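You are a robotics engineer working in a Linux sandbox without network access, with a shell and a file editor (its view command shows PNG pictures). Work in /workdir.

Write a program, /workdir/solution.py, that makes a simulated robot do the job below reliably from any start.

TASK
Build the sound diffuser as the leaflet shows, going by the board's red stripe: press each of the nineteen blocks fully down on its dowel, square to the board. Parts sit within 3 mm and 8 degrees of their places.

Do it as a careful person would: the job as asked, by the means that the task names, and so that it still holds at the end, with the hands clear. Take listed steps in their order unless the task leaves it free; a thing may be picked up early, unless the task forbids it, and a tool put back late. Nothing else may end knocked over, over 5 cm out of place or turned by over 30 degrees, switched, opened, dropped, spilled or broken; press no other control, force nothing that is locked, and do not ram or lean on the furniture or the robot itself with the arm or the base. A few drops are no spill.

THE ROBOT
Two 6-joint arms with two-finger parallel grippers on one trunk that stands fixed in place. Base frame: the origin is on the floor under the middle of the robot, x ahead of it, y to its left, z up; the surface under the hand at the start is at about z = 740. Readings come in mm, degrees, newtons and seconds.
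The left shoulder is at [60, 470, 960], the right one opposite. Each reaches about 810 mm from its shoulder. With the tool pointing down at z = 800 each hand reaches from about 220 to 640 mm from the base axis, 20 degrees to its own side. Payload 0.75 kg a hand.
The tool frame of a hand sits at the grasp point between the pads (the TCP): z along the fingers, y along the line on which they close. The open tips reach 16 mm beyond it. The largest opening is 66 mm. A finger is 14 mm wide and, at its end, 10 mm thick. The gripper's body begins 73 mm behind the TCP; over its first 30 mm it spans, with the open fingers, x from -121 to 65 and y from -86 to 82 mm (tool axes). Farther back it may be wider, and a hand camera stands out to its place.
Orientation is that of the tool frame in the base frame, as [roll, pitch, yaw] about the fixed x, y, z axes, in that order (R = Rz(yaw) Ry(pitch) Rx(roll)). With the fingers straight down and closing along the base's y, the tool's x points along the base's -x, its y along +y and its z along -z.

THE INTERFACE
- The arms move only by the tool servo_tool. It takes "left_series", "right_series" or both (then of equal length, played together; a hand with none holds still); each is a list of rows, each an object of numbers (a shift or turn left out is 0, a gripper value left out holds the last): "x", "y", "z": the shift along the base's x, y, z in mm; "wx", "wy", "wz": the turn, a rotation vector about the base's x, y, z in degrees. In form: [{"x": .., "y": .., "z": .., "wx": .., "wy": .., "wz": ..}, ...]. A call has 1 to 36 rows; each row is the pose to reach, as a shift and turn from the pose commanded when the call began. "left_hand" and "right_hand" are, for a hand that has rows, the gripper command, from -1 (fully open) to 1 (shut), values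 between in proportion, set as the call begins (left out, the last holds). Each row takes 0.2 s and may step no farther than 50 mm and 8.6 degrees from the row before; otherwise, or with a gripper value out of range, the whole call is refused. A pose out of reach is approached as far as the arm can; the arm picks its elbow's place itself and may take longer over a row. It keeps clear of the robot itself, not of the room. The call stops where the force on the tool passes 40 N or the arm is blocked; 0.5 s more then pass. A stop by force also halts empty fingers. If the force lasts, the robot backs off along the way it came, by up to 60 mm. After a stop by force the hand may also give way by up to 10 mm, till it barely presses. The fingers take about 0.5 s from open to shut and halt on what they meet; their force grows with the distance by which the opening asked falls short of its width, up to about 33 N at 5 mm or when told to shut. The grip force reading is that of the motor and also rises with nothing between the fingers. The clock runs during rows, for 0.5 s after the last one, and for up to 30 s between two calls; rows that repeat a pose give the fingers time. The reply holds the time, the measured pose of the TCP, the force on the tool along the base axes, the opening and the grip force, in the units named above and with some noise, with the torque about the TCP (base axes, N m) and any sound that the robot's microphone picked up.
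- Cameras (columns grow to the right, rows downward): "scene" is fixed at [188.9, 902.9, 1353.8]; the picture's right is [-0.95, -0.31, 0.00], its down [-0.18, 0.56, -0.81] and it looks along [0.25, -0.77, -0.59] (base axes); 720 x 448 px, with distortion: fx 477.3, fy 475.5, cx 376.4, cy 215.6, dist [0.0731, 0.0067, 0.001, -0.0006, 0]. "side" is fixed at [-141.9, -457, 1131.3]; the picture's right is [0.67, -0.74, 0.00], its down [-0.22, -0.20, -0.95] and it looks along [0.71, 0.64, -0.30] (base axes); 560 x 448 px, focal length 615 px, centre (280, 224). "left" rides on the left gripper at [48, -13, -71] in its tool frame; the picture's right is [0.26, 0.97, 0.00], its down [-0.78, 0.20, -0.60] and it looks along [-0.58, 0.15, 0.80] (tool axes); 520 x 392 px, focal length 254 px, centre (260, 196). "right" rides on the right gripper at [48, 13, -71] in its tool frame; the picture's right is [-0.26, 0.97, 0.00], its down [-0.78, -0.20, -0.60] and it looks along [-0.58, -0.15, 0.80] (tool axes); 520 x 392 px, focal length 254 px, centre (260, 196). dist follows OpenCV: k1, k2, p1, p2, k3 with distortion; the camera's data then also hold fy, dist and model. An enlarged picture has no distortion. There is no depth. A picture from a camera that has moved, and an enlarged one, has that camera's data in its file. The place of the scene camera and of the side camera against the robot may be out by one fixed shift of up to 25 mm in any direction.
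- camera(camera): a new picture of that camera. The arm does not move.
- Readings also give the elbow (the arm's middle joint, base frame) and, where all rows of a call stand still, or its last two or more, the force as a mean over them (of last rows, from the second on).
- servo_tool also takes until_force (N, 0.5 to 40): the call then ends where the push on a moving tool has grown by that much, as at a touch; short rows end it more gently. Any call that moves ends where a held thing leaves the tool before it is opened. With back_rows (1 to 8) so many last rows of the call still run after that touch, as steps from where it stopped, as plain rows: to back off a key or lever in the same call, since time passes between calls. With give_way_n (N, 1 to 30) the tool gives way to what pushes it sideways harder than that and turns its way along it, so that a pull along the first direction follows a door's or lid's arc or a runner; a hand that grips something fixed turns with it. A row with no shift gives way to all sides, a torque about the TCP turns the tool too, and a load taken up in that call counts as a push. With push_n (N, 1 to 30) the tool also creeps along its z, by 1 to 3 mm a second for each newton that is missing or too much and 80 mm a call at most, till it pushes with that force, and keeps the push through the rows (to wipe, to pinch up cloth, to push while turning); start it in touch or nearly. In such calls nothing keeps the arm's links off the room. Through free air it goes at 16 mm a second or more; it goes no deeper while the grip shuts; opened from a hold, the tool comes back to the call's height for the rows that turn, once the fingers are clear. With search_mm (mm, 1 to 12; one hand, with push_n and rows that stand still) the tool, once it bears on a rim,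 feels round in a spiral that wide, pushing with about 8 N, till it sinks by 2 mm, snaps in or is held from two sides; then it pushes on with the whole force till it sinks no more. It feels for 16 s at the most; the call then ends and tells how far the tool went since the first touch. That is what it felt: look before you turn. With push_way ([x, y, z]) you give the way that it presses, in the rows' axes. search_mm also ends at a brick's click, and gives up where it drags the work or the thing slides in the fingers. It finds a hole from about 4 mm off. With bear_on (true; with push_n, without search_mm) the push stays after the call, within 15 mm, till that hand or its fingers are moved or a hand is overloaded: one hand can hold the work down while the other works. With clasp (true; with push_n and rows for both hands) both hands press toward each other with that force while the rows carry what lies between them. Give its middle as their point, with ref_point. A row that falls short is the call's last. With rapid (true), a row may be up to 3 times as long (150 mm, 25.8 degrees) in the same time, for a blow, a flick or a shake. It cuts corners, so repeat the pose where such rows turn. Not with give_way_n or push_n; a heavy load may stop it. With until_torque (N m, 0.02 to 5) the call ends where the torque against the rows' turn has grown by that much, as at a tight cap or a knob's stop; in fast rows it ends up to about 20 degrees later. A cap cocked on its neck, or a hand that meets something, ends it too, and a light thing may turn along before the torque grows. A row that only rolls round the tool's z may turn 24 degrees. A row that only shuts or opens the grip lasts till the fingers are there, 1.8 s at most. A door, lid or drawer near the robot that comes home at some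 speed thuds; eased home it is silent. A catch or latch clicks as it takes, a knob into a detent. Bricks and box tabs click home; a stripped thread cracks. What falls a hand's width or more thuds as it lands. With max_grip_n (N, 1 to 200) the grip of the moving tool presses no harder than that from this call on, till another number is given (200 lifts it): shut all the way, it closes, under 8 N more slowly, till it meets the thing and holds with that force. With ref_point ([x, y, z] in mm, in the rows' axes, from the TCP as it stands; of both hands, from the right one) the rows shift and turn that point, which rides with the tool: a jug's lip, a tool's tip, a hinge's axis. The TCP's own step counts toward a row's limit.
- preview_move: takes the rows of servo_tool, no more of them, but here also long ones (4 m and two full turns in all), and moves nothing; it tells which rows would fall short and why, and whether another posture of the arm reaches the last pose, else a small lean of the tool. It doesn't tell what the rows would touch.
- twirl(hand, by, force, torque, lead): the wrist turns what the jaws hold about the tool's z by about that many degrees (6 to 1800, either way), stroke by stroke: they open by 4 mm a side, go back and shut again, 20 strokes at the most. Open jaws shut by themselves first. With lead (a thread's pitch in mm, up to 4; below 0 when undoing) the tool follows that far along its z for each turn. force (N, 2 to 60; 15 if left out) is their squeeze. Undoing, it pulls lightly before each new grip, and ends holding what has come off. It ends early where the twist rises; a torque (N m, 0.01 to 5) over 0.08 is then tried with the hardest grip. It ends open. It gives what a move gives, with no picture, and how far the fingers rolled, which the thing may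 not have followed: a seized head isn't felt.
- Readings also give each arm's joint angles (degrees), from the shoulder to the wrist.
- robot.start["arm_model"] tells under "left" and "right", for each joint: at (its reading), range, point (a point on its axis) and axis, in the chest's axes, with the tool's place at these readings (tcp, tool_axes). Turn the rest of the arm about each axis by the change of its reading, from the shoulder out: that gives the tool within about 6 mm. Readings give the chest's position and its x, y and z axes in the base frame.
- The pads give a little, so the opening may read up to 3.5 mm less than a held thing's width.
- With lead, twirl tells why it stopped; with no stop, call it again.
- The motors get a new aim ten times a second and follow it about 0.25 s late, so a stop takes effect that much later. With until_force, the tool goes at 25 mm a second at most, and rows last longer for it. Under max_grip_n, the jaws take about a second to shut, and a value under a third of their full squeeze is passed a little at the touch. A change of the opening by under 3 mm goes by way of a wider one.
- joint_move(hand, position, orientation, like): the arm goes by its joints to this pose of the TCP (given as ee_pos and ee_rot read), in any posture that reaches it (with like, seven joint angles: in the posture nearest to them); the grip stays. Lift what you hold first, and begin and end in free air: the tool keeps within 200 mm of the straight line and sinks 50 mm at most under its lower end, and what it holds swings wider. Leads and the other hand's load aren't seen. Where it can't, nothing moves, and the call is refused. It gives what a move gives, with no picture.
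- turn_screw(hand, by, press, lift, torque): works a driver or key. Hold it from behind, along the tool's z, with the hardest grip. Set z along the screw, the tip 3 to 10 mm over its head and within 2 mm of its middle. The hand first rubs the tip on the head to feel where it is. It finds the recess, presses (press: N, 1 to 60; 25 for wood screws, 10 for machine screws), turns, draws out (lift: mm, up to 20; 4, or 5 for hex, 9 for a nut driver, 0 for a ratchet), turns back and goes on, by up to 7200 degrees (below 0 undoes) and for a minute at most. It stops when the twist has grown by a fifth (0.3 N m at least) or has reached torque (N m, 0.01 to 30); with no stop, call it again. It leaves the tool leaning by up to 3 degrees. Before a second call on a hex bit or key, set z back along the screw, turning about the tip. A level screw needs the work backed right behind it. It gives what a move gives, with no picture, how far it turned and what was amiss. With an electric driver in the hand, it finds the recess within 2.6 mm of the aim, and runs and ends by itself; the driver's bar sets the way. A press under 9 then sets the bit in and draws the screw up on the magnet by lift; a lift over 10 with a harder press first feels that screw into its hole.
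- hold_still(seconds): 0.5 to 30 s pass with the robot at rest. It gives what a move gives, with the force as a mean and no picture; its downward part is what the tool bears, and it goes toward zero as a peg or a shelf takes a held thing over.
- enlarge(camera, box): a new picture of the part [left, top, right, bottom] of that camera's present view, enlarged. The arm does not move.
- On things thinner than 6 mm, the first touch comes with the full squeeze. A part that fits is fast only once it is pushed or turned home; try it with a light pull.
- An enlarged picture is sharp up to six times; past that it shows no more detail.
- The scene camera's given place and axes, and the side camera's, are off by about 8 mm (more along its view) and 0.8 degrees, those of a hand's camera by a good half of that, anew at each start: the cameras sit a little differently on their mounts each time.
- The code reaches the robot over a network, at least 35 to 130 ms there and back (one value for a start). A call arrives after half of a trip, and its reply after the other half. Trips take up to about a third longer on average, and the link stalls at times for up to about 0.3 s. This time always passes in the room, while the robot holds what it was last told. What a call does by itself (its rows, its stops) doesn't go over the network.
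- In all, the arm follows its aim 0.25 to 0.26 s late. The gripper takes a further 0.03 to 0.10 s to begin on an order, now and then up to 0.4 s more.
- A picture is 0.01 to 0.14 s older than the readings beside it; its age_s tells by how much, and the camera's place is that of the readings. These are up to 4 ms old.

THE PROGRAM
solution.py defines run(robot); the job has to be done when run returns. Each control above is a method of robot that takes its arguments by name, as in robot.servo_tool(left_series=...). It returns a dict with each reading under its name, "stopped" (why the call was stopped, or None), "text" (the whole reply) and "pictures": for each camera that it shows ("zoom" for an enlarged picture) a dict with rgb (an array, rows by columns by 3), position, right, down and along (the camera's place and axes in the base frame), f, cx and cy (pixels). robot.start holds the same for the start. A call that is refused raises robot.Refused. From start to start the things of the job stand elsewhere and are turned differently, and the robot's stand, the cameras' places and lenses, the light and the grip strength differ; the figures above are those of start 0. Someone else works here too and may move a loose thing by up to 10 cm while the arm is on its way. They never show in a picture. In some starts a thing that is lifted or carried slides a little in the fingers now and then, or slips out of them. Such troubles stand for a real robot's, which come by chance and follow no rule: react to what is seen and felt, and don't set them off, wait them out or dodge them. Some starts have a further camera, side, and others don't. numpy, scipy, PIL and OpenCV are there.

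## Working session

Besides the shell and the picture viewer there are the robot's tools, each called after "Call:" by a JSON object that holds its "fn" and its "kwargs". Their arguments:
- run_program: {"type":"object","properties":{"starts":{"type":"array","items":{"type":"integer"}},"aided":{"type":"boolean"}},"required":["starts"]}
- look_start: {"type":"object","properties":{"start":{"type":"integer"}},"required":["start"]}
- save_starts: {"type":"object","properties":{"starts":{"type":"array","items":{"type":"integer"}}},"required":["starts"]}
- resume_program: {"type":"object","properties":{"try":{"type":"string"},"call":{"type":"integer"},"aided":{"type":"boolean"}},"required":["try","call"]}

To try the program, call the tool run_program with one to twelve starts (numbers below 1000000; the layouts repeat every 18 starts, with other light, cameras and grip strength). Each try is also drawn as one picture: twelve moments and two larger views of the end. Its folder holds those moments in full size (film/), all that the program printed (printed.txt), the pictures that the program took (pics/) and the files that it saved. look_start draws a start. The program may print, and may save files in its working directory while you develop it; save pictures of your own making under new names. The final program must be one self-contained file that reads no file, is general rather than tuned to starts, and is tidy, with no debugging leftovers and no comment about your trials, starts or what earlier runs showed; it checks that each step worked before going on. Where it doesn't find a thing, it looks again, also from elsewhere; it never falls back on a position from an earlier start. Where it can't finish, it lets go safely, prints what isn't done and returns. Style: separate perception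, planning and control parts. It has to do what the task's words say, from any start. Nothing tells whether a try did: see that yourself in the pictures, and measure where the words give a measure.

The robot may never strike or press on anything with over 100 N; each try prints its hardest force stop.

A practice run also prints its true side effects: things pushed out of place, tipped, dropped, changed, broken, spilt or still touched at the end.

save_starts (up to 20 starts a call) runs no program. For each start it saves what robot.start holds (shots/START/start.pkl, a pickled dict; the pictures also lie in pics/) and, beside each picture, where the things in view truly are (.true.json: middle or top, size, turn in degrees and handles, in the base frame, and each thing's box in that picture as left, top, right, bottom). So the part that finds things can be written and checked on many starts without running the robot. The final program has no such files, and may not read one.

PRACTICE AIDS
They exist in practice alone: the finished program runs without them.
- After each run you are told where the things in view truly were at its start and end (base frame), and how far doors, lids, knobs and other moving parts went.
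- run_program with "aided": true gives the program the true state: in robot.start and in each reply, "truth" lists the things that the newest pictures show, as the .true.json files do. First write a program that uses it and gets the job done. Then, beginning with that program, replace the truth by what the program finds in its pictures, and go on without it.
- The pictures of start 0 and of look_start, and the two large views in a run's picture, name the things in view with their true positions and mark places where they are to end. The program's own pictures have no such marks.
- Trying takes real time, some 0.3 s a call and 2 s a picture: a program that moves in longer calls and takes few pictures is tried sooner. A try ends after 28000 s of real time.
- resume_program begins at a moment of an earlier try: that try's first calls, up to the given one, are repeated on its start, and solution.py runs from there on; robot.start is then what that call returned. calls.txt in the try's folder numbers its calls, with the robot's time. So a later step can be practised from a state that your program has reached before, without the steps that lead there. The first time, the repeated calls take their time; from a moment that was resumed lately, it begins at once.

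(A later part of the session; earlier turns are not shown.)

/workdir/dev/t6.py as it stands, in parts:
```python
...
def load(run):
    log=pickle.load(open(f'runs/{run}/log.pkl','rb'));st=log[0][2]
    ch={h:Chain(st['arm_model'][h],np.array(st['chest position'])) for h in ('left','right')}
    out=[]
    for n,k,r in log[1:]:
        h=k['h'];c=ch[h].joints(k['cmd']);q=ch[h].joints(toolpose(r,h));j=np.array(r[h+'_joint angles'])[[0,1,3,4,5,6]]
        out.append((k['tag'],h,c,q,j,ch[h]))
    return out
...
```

Call:
{"fn": "run_program", "kwargs": {"starts": [310,311,312,313,314,315,316,317,318,319,320,321], "aided": true}}

```text
start 310: the program ran to its end; ended at 1292 s after 610 calls; force stops 0; side effects: none; picture: runs/025_start310/film.png
truly, at the start (base frame, mm): diffuser board middle [456.0, 170.0, 755.0], turned -90.0 degrees; short diffuser block middle [373.0, 323.0, 752.0], turned -83.0 degrees; short diffuser block middle [316.0, -61.0, 752.0], turned -114.0 degrees; short diffuser block middle [314.0, 321.0, 752.0], turned -149.0 degrees; short diffuser block middle [366.0, -153.0, 752.0], turned -17.0 degrees; short diffuser block middle [365.0, 36.0, 752.0], turned -90.0 degrees; medium diffuser block middle [365.0, 488.0, 765.0], turned -97.0 degrees; medium diffuser block middle [397.0, 388.0, 765.0], turned -152.0 degrees; medium diffuser block middle [459.0, -227.0, 765.0], turned -123.0 degrees; medium diffuser block middle [337.0, 382.0, 765.0], turned -77.0 degrees; medium diffuser block middle [465.0, 22.0, 765.0], turned 11.0 degrees; long diffuser block middle [662.0, -73.0, 777.0], turned 24.0 degrees; long diffuser block middle [575.0, -16.0, 777.0], turned -79.0 degrees; long diffuser block middle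 [441.0, 456.0, 777.0], turned -142.0 degrees; long diffuser block middle [400.0, -72.0, 777.0], turned -71.0 degrees; long diffuser block middle [562.0, 406.0, 777.0], turned 130.0 degrees
truly, at the end (base frame, mm): diffuser board middle [452.0, 174.0, 755.0], turned -91.0 degrees; short diffuser block middle [492.0, 174.0, 771.0], turned -1.0 degrees; short diffuser block middle [383.0, 139.0, 771.0], turned -91.0 degrees; short diffuser block middle [528.0, 209.0, 771.0], turned 179.0 degrees; short diffuser block middle [421.0, 247.0, 771.0], turned 0.0 degrees; short diffuser block middle [455.0, 102.0, 771.0], turned -1.0 degrees; medium diffuser block middle [455.0, 138.0, 783.0], turned 179.0 degrees; medium diffuser block middle [420.0, 175.0, 783.0], turned 179.0 degrees; medium diffuser block middle [385.0, 247.0, 783.0], turned -91.0 degrees; medium diffuser block middle [492.0, 210.0, 783.0], turned 179.0 degrees; medium diffuser block middle [527.0, 101.0, 783.0], turned 89.0 degrees; long diffuser block middle [456.0, 210.0, 796.0], turned 89.0 degrees; long diffuser block middle [384.0, 175.0, 796.0], turned -1.0 degrees; long diffuser block middle [491.0, 138.0, 796.0], turned 179.0 degrees; long diffuser block middle [419.0, 103.0, 796.0], turned -2.0 degrees; long diffuser block middle [529.0, 245.0, 796.0], turned -91.0 degrees

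start 311: the program ran to its end; ended at 1261 s after 612 calls; force stops 0; side effects: none; picture: runs/025_start311/film.png
truly, at the start (base frame, mm): diffuser board middle [405.0, 165.0, 755.0], turned -88.0 degrees; short diffuser block middle [462.0, 315.0, 752.0], turned -85.0 degrees; short diffuser block middle [277.0, -60.0, 752.0], turned -87.0 degrees; short diffuser block middle [308.0, 309.0, 752.0], turned -37.0 degrees; short diffuser block middle [389.0, -167.0, 752.0], turned 67.0 degrees; short diffuser block middle [310.0, -2.0, 752.0], turned -93.0 degrees; medium diffuser block middle [326.0, 479.0, 765.0], turned -174.0 degrees; medium diffuser block middle [440.0, 370.0, 765.0], turned -85.0 degrees; medium diffuser block middle [307.0, -113.0, 765.0], turned -7.0 degrees; medium diffuser block middle [315.0, 378.0, 765.0], turned 170.0 degrees; medium diffuser block middle [377.0, 9.0, 765.0], turned -87.0 degrees; long diffuser block middle [462.0, -132.0, 777.0], turned -35.0 degrees; long diffuser block middle [447.0, 21.0, 777.0], turned -13.0 degrees; long diffuser block middle [397.0, 450.0, 777.0], turned -97.0 degrees; long diffuser block middle [423.0, -46.0, 777.0], turned 103.0 degrees; long diffuser block middle [508.0, 455.0, 777.0], turned -56.0 degrees
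truly, at the end (base frame, mm): diffuser board middle [404.0, 168.0, 755.0], turned -88.0 degrees; short diffuser block middle [369.0, 238.0, 771.0], turned -88.0 degrees; short diffuser block middle [411.0, 96.0, 771.0], turned 2.0 degrees; short diffuser block middle [444.0, 169.0, 771.0], turned 2.0 degrees; short diffuser block middle [337.0, 129.0, 771.0], turned 92.0 degrees; short diffuser block middle [479.0, 206.0, 771.0], turned -178.0 degrees; medium diffuser block middle [483.0, 99.0, 783.0], turned -178.0 degrees; medium diffuser block middle [443.0, 205.0, 783.0], turned -178.0 degrees; medium diffuser block middle [333.0, 237.0, 783.0], turned 92.0 degrees; medium diffuser block middle [409.0, 132.0, 783.0], turned 92.0 degrees; medium diffuser block middle [372.0, 166.0, 783.0], turned -178.0 degrees; long diffuser block middle [336.0, 165.0, 796.0], turned -178.0 degrees; long diffuser block middle [477.0, 242.0, 796.0], turned 2.0 degrees; long diffuser block middle [445.0, 133.0, 796.0], turned -88.0 degrees; long diffuser block middle [407.0, 204.0, 796.0], turned 2.0 degrees; long diffuser block middle [375.0, 94.0, 796.0], turned 2.0 degrees

start 312: the program ran to its end; ended at 1152 s after 558 calls; force stops 0; side effects: none; picture: runs/025_start312/film.png
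truly, at the start (base frame, mm): diffuser board middle [378.0, 221.0, 755.0], turned -93.0 degrees; short diffuser block middle [364.0, 385.0, 752.0], turned -96.0 degrees; short diffuser block middle [299.0, -32.0, 752.0], turned -174.0 degrees; short diffuser block middle [286.0, 367.0, 752.0], turned -92.0 degrees; short diffuser block middle [368.0, -180.0, 752.0], turned -42.0 degrees; short diffuser block middle [300.0, 58.0, 752.0], turned 101.0 degrees; medium diffuser block middle [318.0, 572.0, 765.0], turned 71.0 degrees; medium diffuser block middle [389.0, 470.0, 765.0], turned 93.0 degrees; medium diffuser block middle [478.0, -181.0, 765.0], turned -64.0 degrees; medium diffuser block middle [296.0, 443.0, 765.0], turned -84.0 degrees; medium diffuser block middle [367.0, 27.0, 765.0], turned -119.0 degrees; long diffuser block middle [473.0, -105.0, 777.0], turned -61.0 degrees; long diffuser block middle [516.0, 73.0, 777.0], turned -103.0 degrees; long diffuser block middle [376.0, 525.0, 777.0], turned -90.0 degrees; long diffuser block middle [375.0, -50.0, 777.0], turned 74.0 degrees; long diffuser block middle [505.0, 457.0, 777.0], turned 62.0 degrees
truly, at the end (base frame, mm): diffuser board middle [377.0, 225.0, 755.0], turned -93.0 degrees; short diffuser block middle [455.0, 257.0, 771.0], turned -94.0 degrees; short diffuser block middle [307.0, 193.0, 771.0], turned 86.0 degrees; short diffuser block middle [417.0, 223.0, 771.0], turned -94.0 degrees; short diffuser block middle [349.0, 299.0, 771.0], turned -4.0 degrees; short diffuser block middle [377.0, 153.0, 771.0], turned 177.0 degrees; medium diffuser block middle [449.0, 149.0, 783.0], turned 87.0 degrees; medium diffuser block middle [345.0, 227.0, 783.0], turned 176.0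 degrees; medium diffuser block middle [313.0, 301.0, 783.0], turned 177.0 degrees; medium diffuser block middle [379.0, 189.0, 783.0], turned 177.0 degrees; medium diffuser block middle [419.0, 259.0, 783.0], turned -94.0 degrees; long diffuser block middle [309.0, 229.0, 796.0], turned -93.0 degrees; long diffuser block middle [341.0, 155.0, 796.0], turned -94.0 degrees; long diffuser block middle [457.0, 293.0, 796.0], turned 177.0 degrees; long diffuser block middle [383.0, 261.0, 796.0], turned 87.0 degrees; long diffuser block middle [415.0, 187.0, 796.0], turned 87.0 degrees

start 313: the program ran to its end; ended at 1210 s after 590 calls; force stops 0; side effects: none; picture: runs/025_start313/film.png
truly, at the start (base frame, mm): diffuser board middle [366.0, 173.0, 755.0], turned -93.0 degrees; short diffuser block middle [427.0, 354.0, 752.0], turned -90.0 degrees; short diffuser block middle [314.0, -37.0, 752.0], turned 47.0 degrees; short diffuser block middle [320.0, 328.0, 752.0], turned -85.0 degrees; short diffuser block middle [325.0, -180.0, 752.0], turned -157.0 degrees; short diffuser block middle [378.0, 26.0, 752.0], turned -107.0 degrees; medium diffuser block middle [288.0, 499.0, 765.0], turned 149.0 degrees; medium diffuser block middle [440.0, 404.0, 765.0], turned -95.0 degrees; medium diffuser block middle [449.0, -150.0, 765.0], turned -155.0 degrees; medium diffuser block middle [303.0, 402.0, 765.0], turned 4.0 degrees; medium diffuser block middle [435.0, 3.0, 765.0], turned 177.0 degrees; long diffuser block middle [612.0, -105.0, 777.0], turned 39.0 degrees; long diffuser block middle [575.0, 48.0, 777.0], turned 59.0 degrees; long diffuser block middle [353.0, 466.0, 777.0], turned -111.0 degrees; long diffuser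 block middle [421.0, -54.0, 777.0], turned -72.0 degrees; long diffuser block middle [510.0, 431.0, 777.0], turned 144.0 degrees
truly, at the end (base frame, mm): diffuser board middle [365.0, 176.0, 755.0], turned -93.0 degrees; short diffuser block middle [405.0, 174.0, 771.0], turned -4.0 degrees; short diffuser block middle [366.0, 104.0, 771.0], turned 87.0 degrees; short diffuser block middle [296.0, 144.0, 771.0], turned 176.0 degrees; short diffuser block middle [337.0, 250.0, 771.0], turned -93.0 degrees; short diffuser block middle [443.0, 208.0, 771.0], turned -93.0 degrees; medium diffuser block middle [407.0, 210.0, 783.0], turned 177.0 degrees; medium diffuser block middle [438.0, 100.0, 783.0], turned -92.0 degrees; medium diffuser block middle [301.0, 251.0, 783.0], turned -93.0 degrees; medium diffuser block middle [368.0, 140.0, 783.0], turned -93.0 degrees; medium diffuser block middle [333.0, 178.0, 783.0], turned -92.0 degrees; long diffuser block middle [298.0, 179.0, 796.0], turned 87.0 degrees; long diffuser block middle [371.0, 212.0, 796.0], turned -93.0 degrees; long diffuser block middle [404.0, 138.0, 796.0], turned -93.0 degrees; long diffuser block middle [445.0, 244.0, 796.0], turned -3.0 degrees; long diffuser block middle [330.0, 106.0, 796.0], turned 177.0 degrees

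start 314: the program ran to its end; ended at 1350 s after 643 calls; force stops 0; side effects: none; picture: runs/025_start314/film.png
truly, at the start (base frame, mm): diffuser board middle [503.0, 131.0, 755.0], turned -86.0 degrees; short diffuser block middle [446.0, 303.0, 752.0], turned -76.0 degrees; short diffuser block middle [355.0, -61.0, 752.0], turned -93.0 degrees; short diffuser block middle [345.0, 248.0, 752.0], turned -88.0 degrees; short diffuser block middle [363.0, -173.0, 752.0], turned -89.0 degrees; short diffuser block middle [339.0, 7.0, 752.0], turned 40.0 degrees; medium diffuser block middle [322.0, 447.0, 765.0], turned 21.0 degrees; medium diffuser block middle [407.0, 360.0, 765.0], turned -74.0 degrees; medium diffuser block middle [438.0, -183.0, 765.0], turned 70.0 degrees; medium diffuser block middle [339.0, 332.0, 765.0], turned -87.0 degrees; medium diffuser block middle [425.0, -39.0, 765.0], turned 132.0 degrees; long diffuser block middle [573.0, -174.0, 777.0], turned -4.0 degrees; long diffuser block middle [534.0, -51.0, 777.0], turned -171.0 degrees; long diffuser block middle [415.0, 429.0, 777.0], turned 65.0 degrees; long diffuser block middle [423.0, -101.0, 777.0], turned -78.0 degrees; long diffuser block middle [596.0, 387.0, 777.0], turned 158.0 degrees
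truly, at the end (base frame, mm): diffuser board middle [500.0, 135.0, 755.0], turned -87.0 degrees; short diffuser block middle [540.0, 137.0, 771.0], turned -87.0 degrees; short diffuser block middle [434.0, 95.0, 771.0], turned -87.0 degrees; short diffuser block middle [574.0, 175.0, 771.0], turned -87.0 degrees; short diffuser block middle [464.0, 205.0, 771.0], turned -178.0 degrees; short diffuser block middle [508.0, 63.0, 771.0], turned 93.0 degrees; medium diffuser block middle [538.0, 173.0, 783.0], turned -87.0 degrees; medium diffuser block middle [506.0, 99.0, 783.0], turned -177.0 degrees; medium diffuser block middle [428.0, 203.0, 783.0], turned 93.0 degrees; medium diffuser block middle [468.0, 133.0, 783.0], turned -87.0 degrees; medium diffuser block middle [580.0, 67.0, 783.0], turned -177.0 degrees; long diffuser block middle [502.0, 171.0, 796.0], turned 93.0 degrees; long diffuser block middle [432.0, 131.0, 796.0], turned -87.0 degrees; long diffuser block middle [542.0, 101.0, 796.0], turned 93.0 degrees; long diffuser block middle [572.0, 211.0, 796.0], turned -87.0 degrees; long diffuser block middle [472.0, 61.0, 796.0], turned -87.0 degrees

start 315: the program ran to its end; ended at 1045 s after 505 calls; force stops 0; side effects: none; picture: runs/025_start315/film.png
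truly, at the start (base frame, mm): diffuser board middle [446.0, 329.0, 755.0], turned -89.0 degrees; short diffuser block middle [382.0, 484.0, 752.0], turned -141.0 degrees; short diffuser block middle [375.0, 91.0, 752.0], turned -87.0 degrees; short diffuser block middle [320.0, 494.0, 752.0], turned -104.0 degrees; short diffuser block middle [361.0, -50.0, 752.0], turned 178.0 degrees; short diffuser block middle [393.0, 183.0, 752.0], turned -99.0 degrees; medium diffuser block middle [404.0, 662.0, 765.0], turned -64.0 degrees; medium diffuser block middle [424.0, 553.0, 765.0], turned -130.0 degrees; medium diffuser block middle [491.0, -76.0, 765.0], turned -124.0 degrees; medium diffuser block middle [446.0, 469.0, 765.0], turned -81.0 degrees; medium diffuser block middle [456.0, 162.0, 765.0], turned 25.0 degrees; long diffuser block middle [531.0, 144.0, 777.0], turned -146.0 degrees; long diffuser block middle [631.0, 243.0, 777.0], turned 140.0 degrees; long diffuser block middle [513.0, 633.0, 777.0], turned -76.0 degrees; long diffuser block middle [489.0, 56.0, 777.0], turned -50.0 degrees; long diffuser block middle [505.0, 560.0, 777.0], turned -81.0 degrees
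truly, at the end (base frame, mm): diffuser board middle [444.0, 331.0, 755.0], turned -89.0 degrees; short diffuser block middle [377.0, 294.0, 771.0], turned -90.0 degrees; short diffuser block middle [449.0, 259.0, 771.0], turned 1.0 degrees; short diffuser block middle [520.0, 368.0, 771.0], turned -89.0 degrees; short diffuser block middle [411.0, 403.0, 771.0], turned -180.0 degrees; short diffuser block middle [484.0, 332.0, 771.0], turned -90.0 degrees; medium diffuser block middle [521.0, 260.0, 783.0], turned -90.0 degrees; medium diffuser block middle [412.0, 331.0, 783.0], turned -90.0 degrees; medium diffuser block middle [375.0, 402.0, 783.0], turned -180.0 degrees; medium diffuser block middle [484.0, 368.0, 783.0], turned -90.0 degrees; medium diffuser block middle [449.0, 295.0, 783.0], turned 1.0 degrees; long diffuser block middle [413.0, 259.0, 796.0], turned -90.0 degrees; long diffuser block middle [448.0, 367.0, 796.0], turned -179.0 degrees; long diffuser block middle [519.0, 404.0, 796.0], turned -89.0 degrees; long diffuser block middle [376.0, 330.0, 796.0], turned 0.0 degrees; long diffuser block middle [485.0, 296.0, 796.0], turned -89.0 degrees

start 316: the program ran to its end; ended at 1071 s after 502 calls; force stops 0; side effects: none; picture: runs/025_start316/film.png
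truly, at the start (base frame, mm): diffuser board middle [399.0, 287.0, 755.0], turned -91.0 degrees; short diffuser block middle [386.0, 443.0, 752.0], turned 114.0 degrees; short diffuser block middle [301.0, 32.0, 752.0], turned -82.0 degrees; short diffuser block middle [301.0, 427.0, 752.0], turned -91.0 degrees; short diffuser block middle [294.0, -88.0, 752.0], turned -137.0 degrees; short diffuser block middle [292.0, 143.0, 752.0], turned -65.0 degrees; medium diffuser block middle [364.0, 617.0, 765.0], turned 143.0 degrees; medium diffuser block middle [311.0, 539.0, 765.0], turned 115.0 degrees; medium diffuser block middle [375.0, -64.0, 765.0], turned -102.0 degrees; medium diffuser block middle [327.0, 480.0, 765.0], turned -94.0 degrees; medium diffuser block middle [362.0, 132.0, 765.0], turned -93.0 degrees; long diffuser block middle [457.0, -67.0, 777.0], turned -101.0 degrees; long diffuser block middle [506.0, 125.0, 777.0], turned 126.0 degrees; long diffuser block middle [442.0, 564.0, 777.0], turned 14.0 degrees; long diffuser block middle [368.0, 32.0, 777.0], turned -84.0 degrees; long diffuser block middle [445.0, 494.0, 777.0], turned -92.0 degrees
truly, at the end (base frame, mm): diffuser board middle [396.0, 293.0, 755.0], turned -92.0 degrees; short diffuser block middle [473.0, 327.0, 771.0], turned 88.0 degrees; short diffuser block middle [436.0, 292.0, 771.0], turned -92.0 degrees; short diffuser block middle [327.0, 259.0, 771.0], turned -2.0 degrees; short diffuser block middle [366.0, 366.0, 771.0], turned 179.0 degrees; short diffuser block middle [398.0, 221.0, 771.0], turned -2.0 degrees; medium diffuser block middle [470.0, 219.0, 783.0], turned 88.0 degrees; medium diffuser block middle [399.0, 257.0, 783.0], turned -2.0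 degrees; medium diffuser block middle [330.0, 367.0, 783.0], turned -1.0 degrees; medium diffuser block middle [437.0, 328.0, 783.0], turned -92.0 degrees; medium diffuser block middle [364.0, 294.0, 783.0], turned -2.0 degrees; long diffuser block middle [328.0, 295.0, 796.0], turned 88.0 degrees; long diffuser block middle [474.0, 363.0, 796.0], turned 88.0 degrees; long diffuser block middle [435.0, 256.0, 796.0], turned -1.0 degrees; long diffuser block middle [362.0, 222.0, 796.0], turned -92.0 degrees; long diffuser block middle [401.0, 329.0, 796.0], turned 178.0 degrees

start 317: the program ran to its end; ended at 1210 s after 554 calls; force stops 0; side effects: none; picture: runs/025_start317/film.png
truly, at the start (base frame, mm): diffuser board middle [390.0, 240.0, 755.0], turned 90.0 degrees; short diffuser block middle [392.0, 380.0, 752.0], turned -88.0 degrees; short diffuser block middle [347.0, -3.0, 752.0], turned -88.0 degrees; short diffuser block middle [301.0, 379.0, 752.0], turned -96.0 degrees; short diffuser block middle [306.0, -119.0, 752.0], turned -28.0 degrees; short diffuser block middle [322.0, 68.0, 752.0], turned -73.0 degrees; medium diffuser block middle [315.0, 528.0, 765.0], turned 66.0 degrees; medium diffuser block middle [451.0, 396.0, 765.0], turned -126.0 degrees; medium diffuser block middle [382.0, -77.0, 765.0], turned -70.0 degrees; medium diffuser block middle [309.0, 442.0, 765.0], turned 0.0 degrees; medium diffuser block middle [408.0, 82.0, 765.0], turned -82.0 degrees; long diffuser block middle [517.0, -68.0, 777.0], turned 101.0 degrees; long diffuser block middle [489.0, 41.0, 777.0], turned -35.0 degrees; long diffuser block middle [386.0, 520.0, 777.0], turned -90.0 degrees; long diffuser block middle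 [409.0, -1.0, 777.0], turned -162.0 degrees; long diffuser block middle [521.0, 391.0, 777.0], turned -129.0 degrees
truly, at the end (base frame, mm): diffuser board middle [386.0, 243.0, 755.0], turned 89.0 degrees; short diffuser block middle [418.0, 171.0, 771.0], turned -91.0 degrees; short diffuser block middle [346.0, 243.0, 771.0], turned 179.0 degrees; short diffuser block middle [310.0, 208.0, 771.0], turned -91.0 degrees; short diffuser block middle [383.0, 315.0, 771.0], turned -1.0 degrees; short diffuser block middle [455.0, 278.0, 771.0], turned -1.0 degrees; medium diffuser block middle [383.0, 279.0, 783.0], turned -1.0 degrees; medium diffuser block middle [418.0, 243.0, 783.0], turned -91.0 degrees; medium diffuser block middle [311.0, 316.0, 783.0], turned 89.0 degrees; medium diffuser block middle [454.0, 170.0, 783.0], turned -1.0 degrees; medium diffuser block middle [346.0, 207.0, 783.0], turned 0.0 degrees; long diffuser block middle [347.0, 279.0, 796.0], turned 179.0 degrees; long diffuser block middle [310.0, 172.0, 796.0], turned 89.0 degrees; long diffuser block middle [382.0, 207.0, 796.0], turned -91.0 degrees; long diffuser block middle [419.0, 315.0, 796.0], turned 89.0 degrees; long diffuser block middle [454.0, 242.0, 796.0], turned -91.0 degrees

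start 318: the program ran to its end; ended at 1103 s after 517 calls; force stops 0; side effects: none; picture: runs/025_start318/film.png
truly, at the start (base frame, mm): diffuser board middle [421.0, 221.0, 755.0], turned -91.0 degrees; short diffuser block middle [459.0, 379.0, 752.0], turned -62.0 degrees; short diffuser block middle [318.0, -48.0, 752.0], turned -104.0 degrees; short diffuser block middle [338.0, 376.0, 752.0], turned -114.0 degrees; short diffuser block middle [384.0, -141.0, 752.0], turned -167.0 degrees; short diffuser block middle [325.0, 36.0, 752.0], turned -166.0 degrees; medium diffuser block middle [346.0, 527.0, 765.0], turned 82.0 degrees; medium diffuser block middle [473.0, 470.0, 765.0], turned 75.0 degrees; medium diffuser block middle [461.0, -166.0, 765.0], turned 110.0 degrees; medium diffuser block middle [358.0, 437.0, 765.0], turned -80.0 degrees; medium diffuser block middle [392.0, 74.0, 765.0], turned -121.0 degrees; long diffuser block middle [457.0, -68.0, 777.0], turned 164.0 degrees; long diffuser block middle [614.0, 106.0, 777.0], turned 143.0 degrees; long diffuser block middle [442.0, 541.0, 777.0], turned -115.0 degrees; long diffuser block middle [390.0, -46.0, 777.0], turned -126.0 degrees; long diffuser block middle [638.0, 466.0, 777.0], turned 93.0 degrees
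truly, at the end (base frame, mm): diffuser board middle [419.0, 226.0, 755.0], turned -91.0 degrees; short diffuser block middle [421.0, 154.0, 771.0], turned -92.0 degrees; short diffuser block middle [350.0, 192.0, 771.0], turned -92.0 degrees; short diffuser block middle [459.0, 225.0, 771.0], turned 178.0 degrees; short diffuser block middle [389.0, 299.0, 771.0], turned 178.0 degrees; short diffuser block middle [496.0, 260.0, 771.0], turned -91.0 degrees; medium diffuser block middle [387.0, 227.0, 783.0], turned 88.0 degrees; medium diffuser block middle [460.0, 261.0, 783.0], turned -2.0 degrees; medium diffuser block middle [353.0, 300.0, 783.0], turned 88.0 degrees; medium diffuser block middle [493.0, 152.0, 783.0], turned -92.0 degrees; medium diffuser block middle [422.0, 190.0, 783.0], turned 178.0 degrees; long diffuser block middle [351.0, 228.0, 796.0], turned 178.0 degrees; long diffuser block middle [424.0, 262.0, 796.0], turned 179.0 degrees; long diffuser block middle [458.0, 189.0, 796.0], turned -91.0 degrees; long diffuser block middle [385.0, 155.0, 796.0], turned -92.0 degrees; long diffuser block middle [497.0, 296.0, 796.0], turned 88.0 degrees

start 319: the program ran to its end; ended at 1264 s after 601 calls; force stops 0; side effects: none; picture: runs/025_start319/film.png
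truly, at the start (base frame, mm): diffuser board middle [427.0, 214.0, 755.0], turned -90.0 degrees; short diffuser block middle [389.0, 366.0, 752.0], turned -17.0 degrees; short diffuser block middle [329.0, 6.0, 752.0], turned -83.0 degrees; short diffuser block middle [312.0, 383.0, 752.0], turned 166.0 degrees; short diffuser block middle [308.0, -51.0, 752.0], turned 99.0 degrees; short diffuser block middle [273.0, 190.0, 752.0], turned 2.0 degrees; medium diffuser block middle [298.0, 515.0, 765.0], turned -155.0 degrees; medium diffuser block middle [388.0, 445.0, 765.0], turned -97.0 degrees; medium diffuser block middle [383.0, -151.0, 765.0], turned 22.0 degrees; medium diffuser block middle [301.0, 445.0, 765.0], turned 160.0 degrees; medium diffuser block middle [285.0, 123.0, 765.0], turned -68.0 degrees; long diffuser block middle [446.0, -140.0, 777.0], turned -120.0 degrees; long diffuser block middle [518.0, 37.0, 777.0], turned -169.0 degrees; long diffuser block middle [465.0, 575.0, 777.0], turned -167.0 degrees; long diffuser block middle [448.0, 71.0, 777.0], turned -85.0 degrees; long diffuser block middle [499.0, 452.0, 777.0], turned -111.0 degrees
truly, at the end (base frame, mm): diffuser board middle [426.0, 218.0, 755.0], turned -90.0 degrees; short diffuser block middle [502.0, 254.0, 771.0], turned 0.0 degrees; short diffuser block middle [430.0, 146.0, 771.0], turned 0.0 degrees; short diffuser block middle [358.0, 182.0, 771.0], turned 180.0 degrees; short diffuser block middle [394.0, 290.0, 771.0], turned 90.0 degrees; short diffuser block middle [466.0, 218.0, 771.0], turned 90.0 degrees; medium diffuser block middle [430.0, 182.0, 783.0], turned 90.0 degrees; medium diffuser block middle [394.0, 218.0, 783.0], turned 180.0 degrees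; medium diffuser block middle [358.0, 290.0, 783.0], turned 180.0 degrees; medium diffuser block middle [466.0, 254.0, 783.0], turned 90.0 degrees; medium diffuser block middle [502.0, 146.0, 783.0], turned 0.0 degrees; long diffuser block middle [358.0, 218.0, 796.0], turned 180.0 degrees; long diffuser block middle [430.0, 254.0, 796.0], turned -90.0 degrees; long diffuser block middle [466.0, 182.0, 796.0], turned -180.0 degrees; long diffuser block middle [502.0, 290.0, 796.0], turned 180.0 degrees; long diffuser block middle [394.0, 146.0, 796.0], turned 180.0 degrees

start 320: the program ran to its end; ended at 1230 s after 550 calls; force stops 0; side effects: none; picture: runs/025_start320/film.png
truly, at the start (base frame, mm): diffuser board middle [416.0, 180.0, 755.0], turned -90.0 degrees; short diffuser block middle [368.0, 323.0, 752.0], turned -113.0 degrees; short diffuser block middle [292.0, -63.0, 752.0], turned -95.0 degrees; short diffuser block middle [280.0, 336.0, 752.0], turned -86.0 degrees; short diffuser block middle [385.0, -239.0, 752.0], turned 99.0 degrees; short diffuser block middle [297.0, 26.0, 752.0], turned -98.0 degrees; medium diffuser block middle [313.0, 459.0, 765.0], turned -53.0 degrees; medium diffuser block middle [373.0, 382.0, 765.0], turned -102.0 degrees; medium diffuser block middle [494.0, -192.0, 765.0], turned 155.0 degrees; medium diffuser block middle [295.0, 393.0, 765.0], turned -83.0 degrees; medium diffuser block middle [376.0, 34.0, 765.0], turned -82.0 degrees; long diffuser block middle [447.0, -121.0, 777.0], turned -55.0 degrees; long diffuser block middle [469.0, 10.0, 777.0], turned -5.0 degrees; long diffuser block middle [374.0, 508.0, 777.0], turned -105.0 degrees; long diffuser block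 middle [384.0, -70.0, 777.0], turned -55.0 degrees; long diffuser block middle [414.0, 444.0, 777.0], turned -91.0 degrees
truly, at the end (base frame, mm): diffuser board middle [409.0, 186.0, 755.0], turned -90.0 degrees; short diffuser block middle [485.0, 222.0, 771.0], turned -90.0 degrees; short diffuser block middle [342.0, 149.0, 771.0], turned 0.0 degrees; short diffuser block middle [414.0, 114.0, 771.0], turned 0.0 degrees; short diffuser block middle [377.0, 257.0, 771.0], turned 90.0 degrees; short diffuser block middle [449.0, 186.0, 771.0], turned 90.0 degrees; medium diffuser block middle [449.0, 222.0, 783.0], turned 179.0 degrees; medium diffuser block middle [377.0, 185.0, 783.0], turned -90.0 degrees; medium diffuser block middle [341.0, 257.0, 783.0], turned -90.0 degrees; medium diffuser block middle [414.0, 150.0, 783.0], turned -180.0 degrees; medium diffuser block middle [486.0, 114.0, 783.0], turned 1.0 degrees; long diffuser block middle [341.0, 185.0, 796.0], turned 0.0 degrees; long diffuser block middle [413.0, 222.0, 796.0], turned -180.0 degrees; long diffuser block middle [378.0, 113.0, 796.0], turned -90.0 degrees; long diffuser block middle [485.0, 258.0, 796.0], turned -89.0 degrees; long diffuser block middle [450.0, 150.0, 796.0], turned -89.0 degrees

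start 321: the program ran to its end; ended at 1291 s after 623 calls; force stops 0; side effects: none; picture: runs/025_start321/film.png
truly, at the start (base frame, mm): diffuser board middle [405.0, 74.0, 755.0], turned -93.0 degrees; short diffuser block middle [414.0, 235.0, 752.0], turned -147.0 degrees; short diffuser block middle [305.0, -152.0, 752.0], turned -173.0 degrees; short diffuser block middle [286.0, 235.0, 752.0], turned 103.0 degrees; short diffuser block middle [390.0, -325.0, 752.0], turned -9.0 degrees; short diffuser block middle [296.0, -93.0, 752.0], turned 47.0 degrees; medium diffuser block middle [352.0, 407.0, 765.0], turned -150.0 degrees; medium diffuser block middle [328.0, 293.0, 765.0], turned -74.0 degrees; medium diffuser block middle [379.0, -243.0, 765.0], turned 130.0 degrees; medium diffuser block middle [349.0, 217.0, 765.0], turned -95.0 degrees; medium diffuser block middle [394.0, -73.0, 765.0], turned 80.0 degrees; long diffuser block middle [427.0, -140.0, 777.0], turned 170.0 degrees; long diffuser block middle [515.0, -71.0, 777.0], turned -179.0 degrees; long diffuser block middle [412.0, 386.0, 777.0], turned -105.0 degrees; long diffuser block middle [371.0, -158.0, 777.0], turned -94.0 degrees; long diffuser block middle [444.0, 310.0, 777.0], turned 149.0 degrees
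truly, at the end (base frame, mm): diffuser board middle [403.0, 75.0, 755.0], turned -93.0 degrees; short diffuser block middle [480.0, 108.0, 771.0], turned 87.0 degrees; short diffuser block middle [374.0, 149.0, 770.0], turned -93.0 degrees; short diffuser block middle [404.0, 3.0, 771.0], turned 87.0 degrees; short diffuser block middle [333.0, 42.0, 771.0], turned -2.0 degrees; short diffuser block middle [443.0, 74.0, 771.0], turned -3.0 degrees; medium diffuser block middle [444.0, 110.0, 783.0], turned 177.0 degrees; medium diffuser block middle [405.0, 39.0, 783.0], turned -93.0 degrees; medium diffuser block middle [338.0, 150.0, 783.0], turned 177.0 degrees; medium diffuser block middle [476.0, 0.0, 783.0], turned -2.0 degrees; medium diffuser block middle [371.0, 77.0, 783.0], turned 87.0 degrees; long diffuser block middle [409.0, 111.0, 796.0], turned -93.0 degrees; long diffuser block middle [335.0, 78.0, 796.0], turned 178.0 degrees; long diffuser block middle [441.0, 38.0, 796.0], turned -93.0 degrees; long diffuser block middle [482.0, 144.0, 796.0], turned -93.0 degrees; long diffuser block middle [368.0, 5.0, 796.0], turned -3.0 degrees
```

```bash
cd /workdir; for r in runs/025_*; do echo "$(basename $r) $(grep -E '^Done|^Not done|^Stopping' $r/printed.txt | cut -c1-60) $(grep -o 'END.*' $r/printed.txt) mends $(grep -c MEND $r/printed.txt) pops $(grep -c ' pop' $r/printed.txt)"; grep "Trying again" $r/printed.txt | cut -c1-110 | sort | uniq -c; done; ls runs/025_start310 | grep -v -E "look|state"
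```

```text
025_start310 Done: all nineteen blocks are pressed home END seated 19 worst [0.69 0.83 1.18] real 1005s cpu 74s mends 0 pops 0
      1 Trying again: the spot on the table is not free
025_start311 Done: all nineteen blocks are pressed home END seated 19 worst [1.02 1.52 0.97] real 1028s cpu 73s mends 0 pops 0
      1 Trying again: a white block is not free to take where it was
      1 Trying again: the left arm stopped: stopped in row 11 (left hand): the held thing left the tool; the commanded
025_start312 Done: all nineteen blocks are pressed home END seated 19 worst [0.71 0.92 1.19] real 881s cpu 66s mends 0 pops 0
025_start313 Done: all nineteen blocks are pressed home END (1, 1)
END seated 19 worst [0.94 1.56 1.4 ] real 1011s cpu 91s mends 1 pops 0
      1 Trying again: a white block is not free to take where it was
025_start314 Done: all nineteen blocks are pressed home END seated 19 worst [0.57 1.23 1.2 ] real 1094s cpu 122s mends 0 pops 0
      1 Trying again: the left arm stopped: stopped in row 10 (left hand): the held thing left the tool; the commanded
025_start315 Done: all nineteen blocks are pressed home END seated 19 worst [0.7  1.47 1.31] real 858s cpu 79s mends 0 pops 0
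      1 Trying again: a yellow block is not free to take where it was
025_start316 Done: all nineteen blocks are pressed home END seated 19 worst [2.13 0.85 0.77] real 820s cpu 71s mends 0 pops 0
      1 Trying again: a yellow block is not free to take where it was
025_start317 Done: all nineteen blocks are pressed home END seated 19 worst [0.46 0.81 1.18] real 945s cpu 87s mends 0 pops 0
      1 Trying again: a white block is not free to take where it was
025_start318 Done: all nineteen blocks are pressed home END seated 19 worst [0.66 1.22 0.85] real 827s cpu 68s mends 0 pops 0
025_start319 Done: all nineteen blocks are pressed home END seated 19 worst [0.72 1.18 0.83] real 986s cpu 77s mends 0 pops 0
      1 Trying again: the left arm stopped: stopped in row 11 (left hand): the held thing left the tool; the commanded
025_start320 Done: all nineteen blocks are pressed home END seated 19 worst [1.43 2.49 1.22] real 959s cpu 85s mends 0 pops 0
      1 Trying again: a white block is not free to take where it was
025_start321 Done: all nineteen blocks are pressed home END seated 19 worst [1.34 1.04 0.89] real 1020s cpu 72s mends 0 pops 1
calls.txt
film
film.png
grid.png
log.pkl
pics
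printed.txt
solution.py
```

```bash
cd /workdir; for s in 311 314 319; do echo == $s; grep -B7 -A12 "held thing left" runs/025_start$s/printed.txt | grep -v -E "hole" | cut -c1-140; done; python3 - <<'E'
import pickle,re,numpy as np
for s in (311,314,319):
    L=pickle.load(open(f'/workdir/runs/025_start{s}/log.pkl','rb'))
    for i,(n,k,r) in enumerate(L):
        if r.get('stopped'):
            print(s,i,np.round(L[i-1][2]['left_ee_pos']),L[i-1][2]['left_width'],L[i-1][2]['left_finger_force'],'->',np.round(r['left_ee_pos']),r['left_width'],len(k['left_series']),[re.findall(r'heard: (.*)',q[2].get('text','')) for q in L[i:i+2]])
E
```

```text
== 311
[499 1050s]  look l 1 [-0.16 -0.15  0.07 -0.01  0.02 -0.03] 411 0.95 [0, 0, 0, 0]  0.4s
[499 1050s] SEATED (0, 2) [1.54 0.72 0.38] True
[499 1050s] MOVE black (np.float64(7.5), array([502., 524., 790.]), 'left', 0, 24, (1, -1), None) 0.2s
[502 1057s]  look l 1 [ 0.44  1.32 -1.04 -0.15  0.03  0.15] 112 0.93 [0, 0, 0, 0]  0.2s
[503 1059s]   glide z862.0  [ 0.23 -1.86 -0.05 -0.23 -0.06  0.03] [1.6 1.  2.9] L 
[504 1060s]   glide z862.0  [ 0.11 -0.03 -0.35  0.19  0.04 -0.26] [ 1.1 -0.6 -0.6] L 
[505 1062s]   glide z824.0  [-0.05  0.98 -0.85  0.14  0.1   0.11] [-1.3  0.4  3.4] L 
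Trying again: the left arm stopped: stopped in row 11 (left hand): the held thing left the tool; the commanded pose is now the measured one
[511 1075s]  look l 1 [ 0.42 -0.7   1.26 -0.    0.   -0.05] 501 0.85 [0, 0, 0, 1]  0.3s
[513 1082s]  look l 1 [-0.56  0.13 -0.77  0.07  0.13  0.06] 147 0.92 [0, 0, 0, 0]  0.6s
[513 1082s] MOVE black (np.float64(9.6), array([504., 526., 790.]), 'left', -12, 24, (1, -1), None) 0.2s
[516 1088s]  look l 1 [ 0.53  0.13  0.13 -0.09 -0.09  0.03] 107 0.94 [0, 0, 0, 0]  0.4s
[517 1090s]   glide z861.9  [ 1.86 -0.52  0.9  -0.02 -0.33 -0.07] [ 1.6 -0.3  3.3]  
[518 1091s]   glide z861.9  [-0.57  0.56  0.41 -0.02  0.25  0.09] [ 6.6 -0.9  0.1]  
[519 1093s]   glide z823.8  [-0.   -0.03  1.72  0.15  0.29  0.14] [1.6 0.7 3.8]  
[523 1103s]  load [ 0.19 -0.08 -0.47  0.61  0.02  0.39] 0.88
[523 1103s]  look l 1 [-0.88 -0.33 -0.59 -0.01 -0.16 -0.11] 612 0.87 [0, 0, 0, 0]  0.4s
[525 1107s]   glide z922.5  [-0.37 -0.75  0.53 -0.08 -0.19  0.16] [ 0.9 -1.8  2.4]  
[526 1107s]  load [ 0.06 -0.7  -0.11  0.83  0.05  0.25] 0.91
[526 1107s]  look l 1 [-0.02 -0.23 -0.16  0.09  0.03 -0.02] 513 0.88 [0, 0, 0, 0]  0.3s
== 314
[463 981s] SEATED (0, -2) [0.41 0.79 0.91] True
[465 989s]  look l 1 [-0.63  0.12  0.91 -0.02 -0.09  0.04] 1222 0.89 [0, 0, 0, 0]  0.8s
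[467 995s]  look l 1 [ 0.91  0.86 -0.62 -0.19  0.13 -0.07] 861 0.91 [0, 0, 0, 0]  0.4s
[467 995s] MOVE black (np.float64(52.7), array([649., 327., 790.]), 'left', 32, 24, (2, 1), None) 0.3s
[470 1004s]  look l 1 [ 0.57  0.14 -1.33  0.15 -0.12  0.12] 62 1.00 [0, 0, 0, 0]  0.2s
[471 1005s]   glide z860.7  [-1.04 -0.97 -0.04  0.27  0.29  0.25] [ 1.  -0.8  3.4] L 
[472 1008s]   glide z822.7  [-1.19  0.93  0.64  0.22  0.31  0.14] [ 1.2 -0.7  4.1] L 
Trying again: the left arm stopped: stopped in row 10 (left hand): the held thing left the tool; the commanded pose is now the measured one
[479 1025s]  look l 1 [ 0.74 -0.66  1.3   0.05  0.22 -0.06] 605 0.89 [0, 0, 0, 0]  45.3s
[479 1025s] MOVE black (np.float64(55.1), array([640., 331., 790.]), 'left', 22, 12, (2, 1), None) 0.3s
[483 1067s]  look l 1 [-0.62  0.3  -0.88 -0.02 -0.14  0.09] 77 0.99 [0, 0, 0, 0]  0.2s
[484 1069s]   glide z861.5  [-0.86  0.35  1.07 -0.11  0.22  0.05] [3.2 0.  3.5]  
[485 1071s]   glide z835.5  [-0.74  0.43  0.55  0.02 -0.09  0.03] [3.  0.2 3.5]  
[488 1078s]  load [-0.18 -0.15 -0.34  0.53 -0.17 -0.22] 0.83
[488 1078s]  look l 1 [-0.37 -0.46  0.52 -0.01  0.09 -0.12] 485 0.90 [0, 0, 0, 0]  0.2s
[490 1082s]   glide z933.2  [-1.04  0.92  1.9   0.07  0.    0.04] [ 2.4 -2.   1.9]  
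[491 1084s]   glide z933.2  [ 0.17 -0.23 -2.3  -0.1  -0.21 -0.06] [ 6.  -6.3  3.6]  
[492 1084s]  load [ 0.06 -0.05 -0.11 -0.04  0.    0.11] 0.83
[492 1084s]  look l 1 [-0.41 -0.56 -0.2  -0.01 -0.27  0.01] 307 0.93 [0, 0, 0, 0]  0.3s
[493 1086s]   glide z922.2  [-0.55  0.89 -0.13  0.02  0.23 -0.02] [ 2.3 -3.9  3.8]  
== 319
[382 783s]   glide z786.9 2.0 [ 0.02  0.49  0.14  0.16 -0.05 -0.01] [ -6.8 -10.1   5.3]  
[384 788s]   glide z853.5  [ 0.58 -0.56 -0.36 -0.23  0.04 -0.22] [ 2.5  4.9 -4.1]  
[385 788s]  look r 1 [-0.43 -0.17  0.11 -0.01  0.01  0.03] 728 0.84 [0, 0, 0, 0]  0.3s
[385 788s] MOVE blue (np.float64(7.0), array([350.,  41., 778.]), 'left', 0, 24, (0, -2), None) 0.3s
[390 806s]  look l 1 [ 0.41 -1.07  0.15  0.08  0.03 -0.07] 526 0.88 [0, 0, 0, 0]  0.3s
[391 808s]   glide z837.0  [ 0.05  0.63  0.47 -0.09 -0.13 -0.11] [ 0.2 -1.5  4.2] L 
[392 810s]   glide z799.0  [-0.12  1.1   0.43 -0.02 -0.04  0.07] [ 0.5 -0.2  3.2] L 
Trying again: the left arm stopped: stopped in row 11 (left hand): the held thing left the tool; the commanded pose is now the measured one
[399 826s]  look l 1 [-0.02 -0.46  0.06  0.05 -0.01  0.06] 743 0.91 [0, 0, 0, 0]  0.8s
[402 838s]  look l 1 [-0.67  1.26 -0.04 -0.05  0.19  0.02] 599 0.93 [0, 0, 0, 0]  0.2s
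[402 838s] MOVE blue (np.float64(16.4), array([376., -15., 757.]), 'left', 110, 37.5, None, array([580., 490.])) 0.8s
[405 846s]  look l 1 [ 0.62 -0.76 -0.78 -0.03 -0.2  -0.05] 102 0.94 [0, 0, 0, 0]  0.2s
[406 847s]   glide z795.6  [-0.54  0.25  0.06 -0.18  0.08 -0.03] [ 1.6 -1.4  3.3]  
[407 849s]   glide z764.5  [-0.23 -0.74  1.62 -0.38 -0.03  0.06] [-3.1  3.4  3.9]  
[411 865s]  load [-0.63  0.14 -0.24 -0.16  0.4   0.23] 0.84
[411 865s]  look l 1 [-0.09  0.37  0.38  0.01  0.01  0.01] 0 0.00 [0, 0, 0, 0]  0.1s
[413 868s]   glide z772.7  [ 0.6  -0.64  0.56 -0.03 -0.08 -0.13] [-14.5   0.4   2.4]  
[414 870s]   glide z765.7 2.0 [ 1.34 -0.59  0.47 -0.07 -0.43  0.03] [ 5.4 -1.   7.3]  
[416 874s]   glide z814.3  [ 0.65  0.14  0.8  -0.   -0.12  0.05] [ 6.3 -1.1 -5.2]  
311 507 [500. 518. 823.] 33.5 25.8 -> [502. 519. 957.] 0.2 36 [[], []]
314 474 [642. 325. 825.] 33.3 33.1 -> [641. 325. 942.] 0.0 33 [[], []]
319 394 [350.  47. 801.] 33.3 27.0 -> [349.  48. 930.] 0.3 26 [[], []]
```

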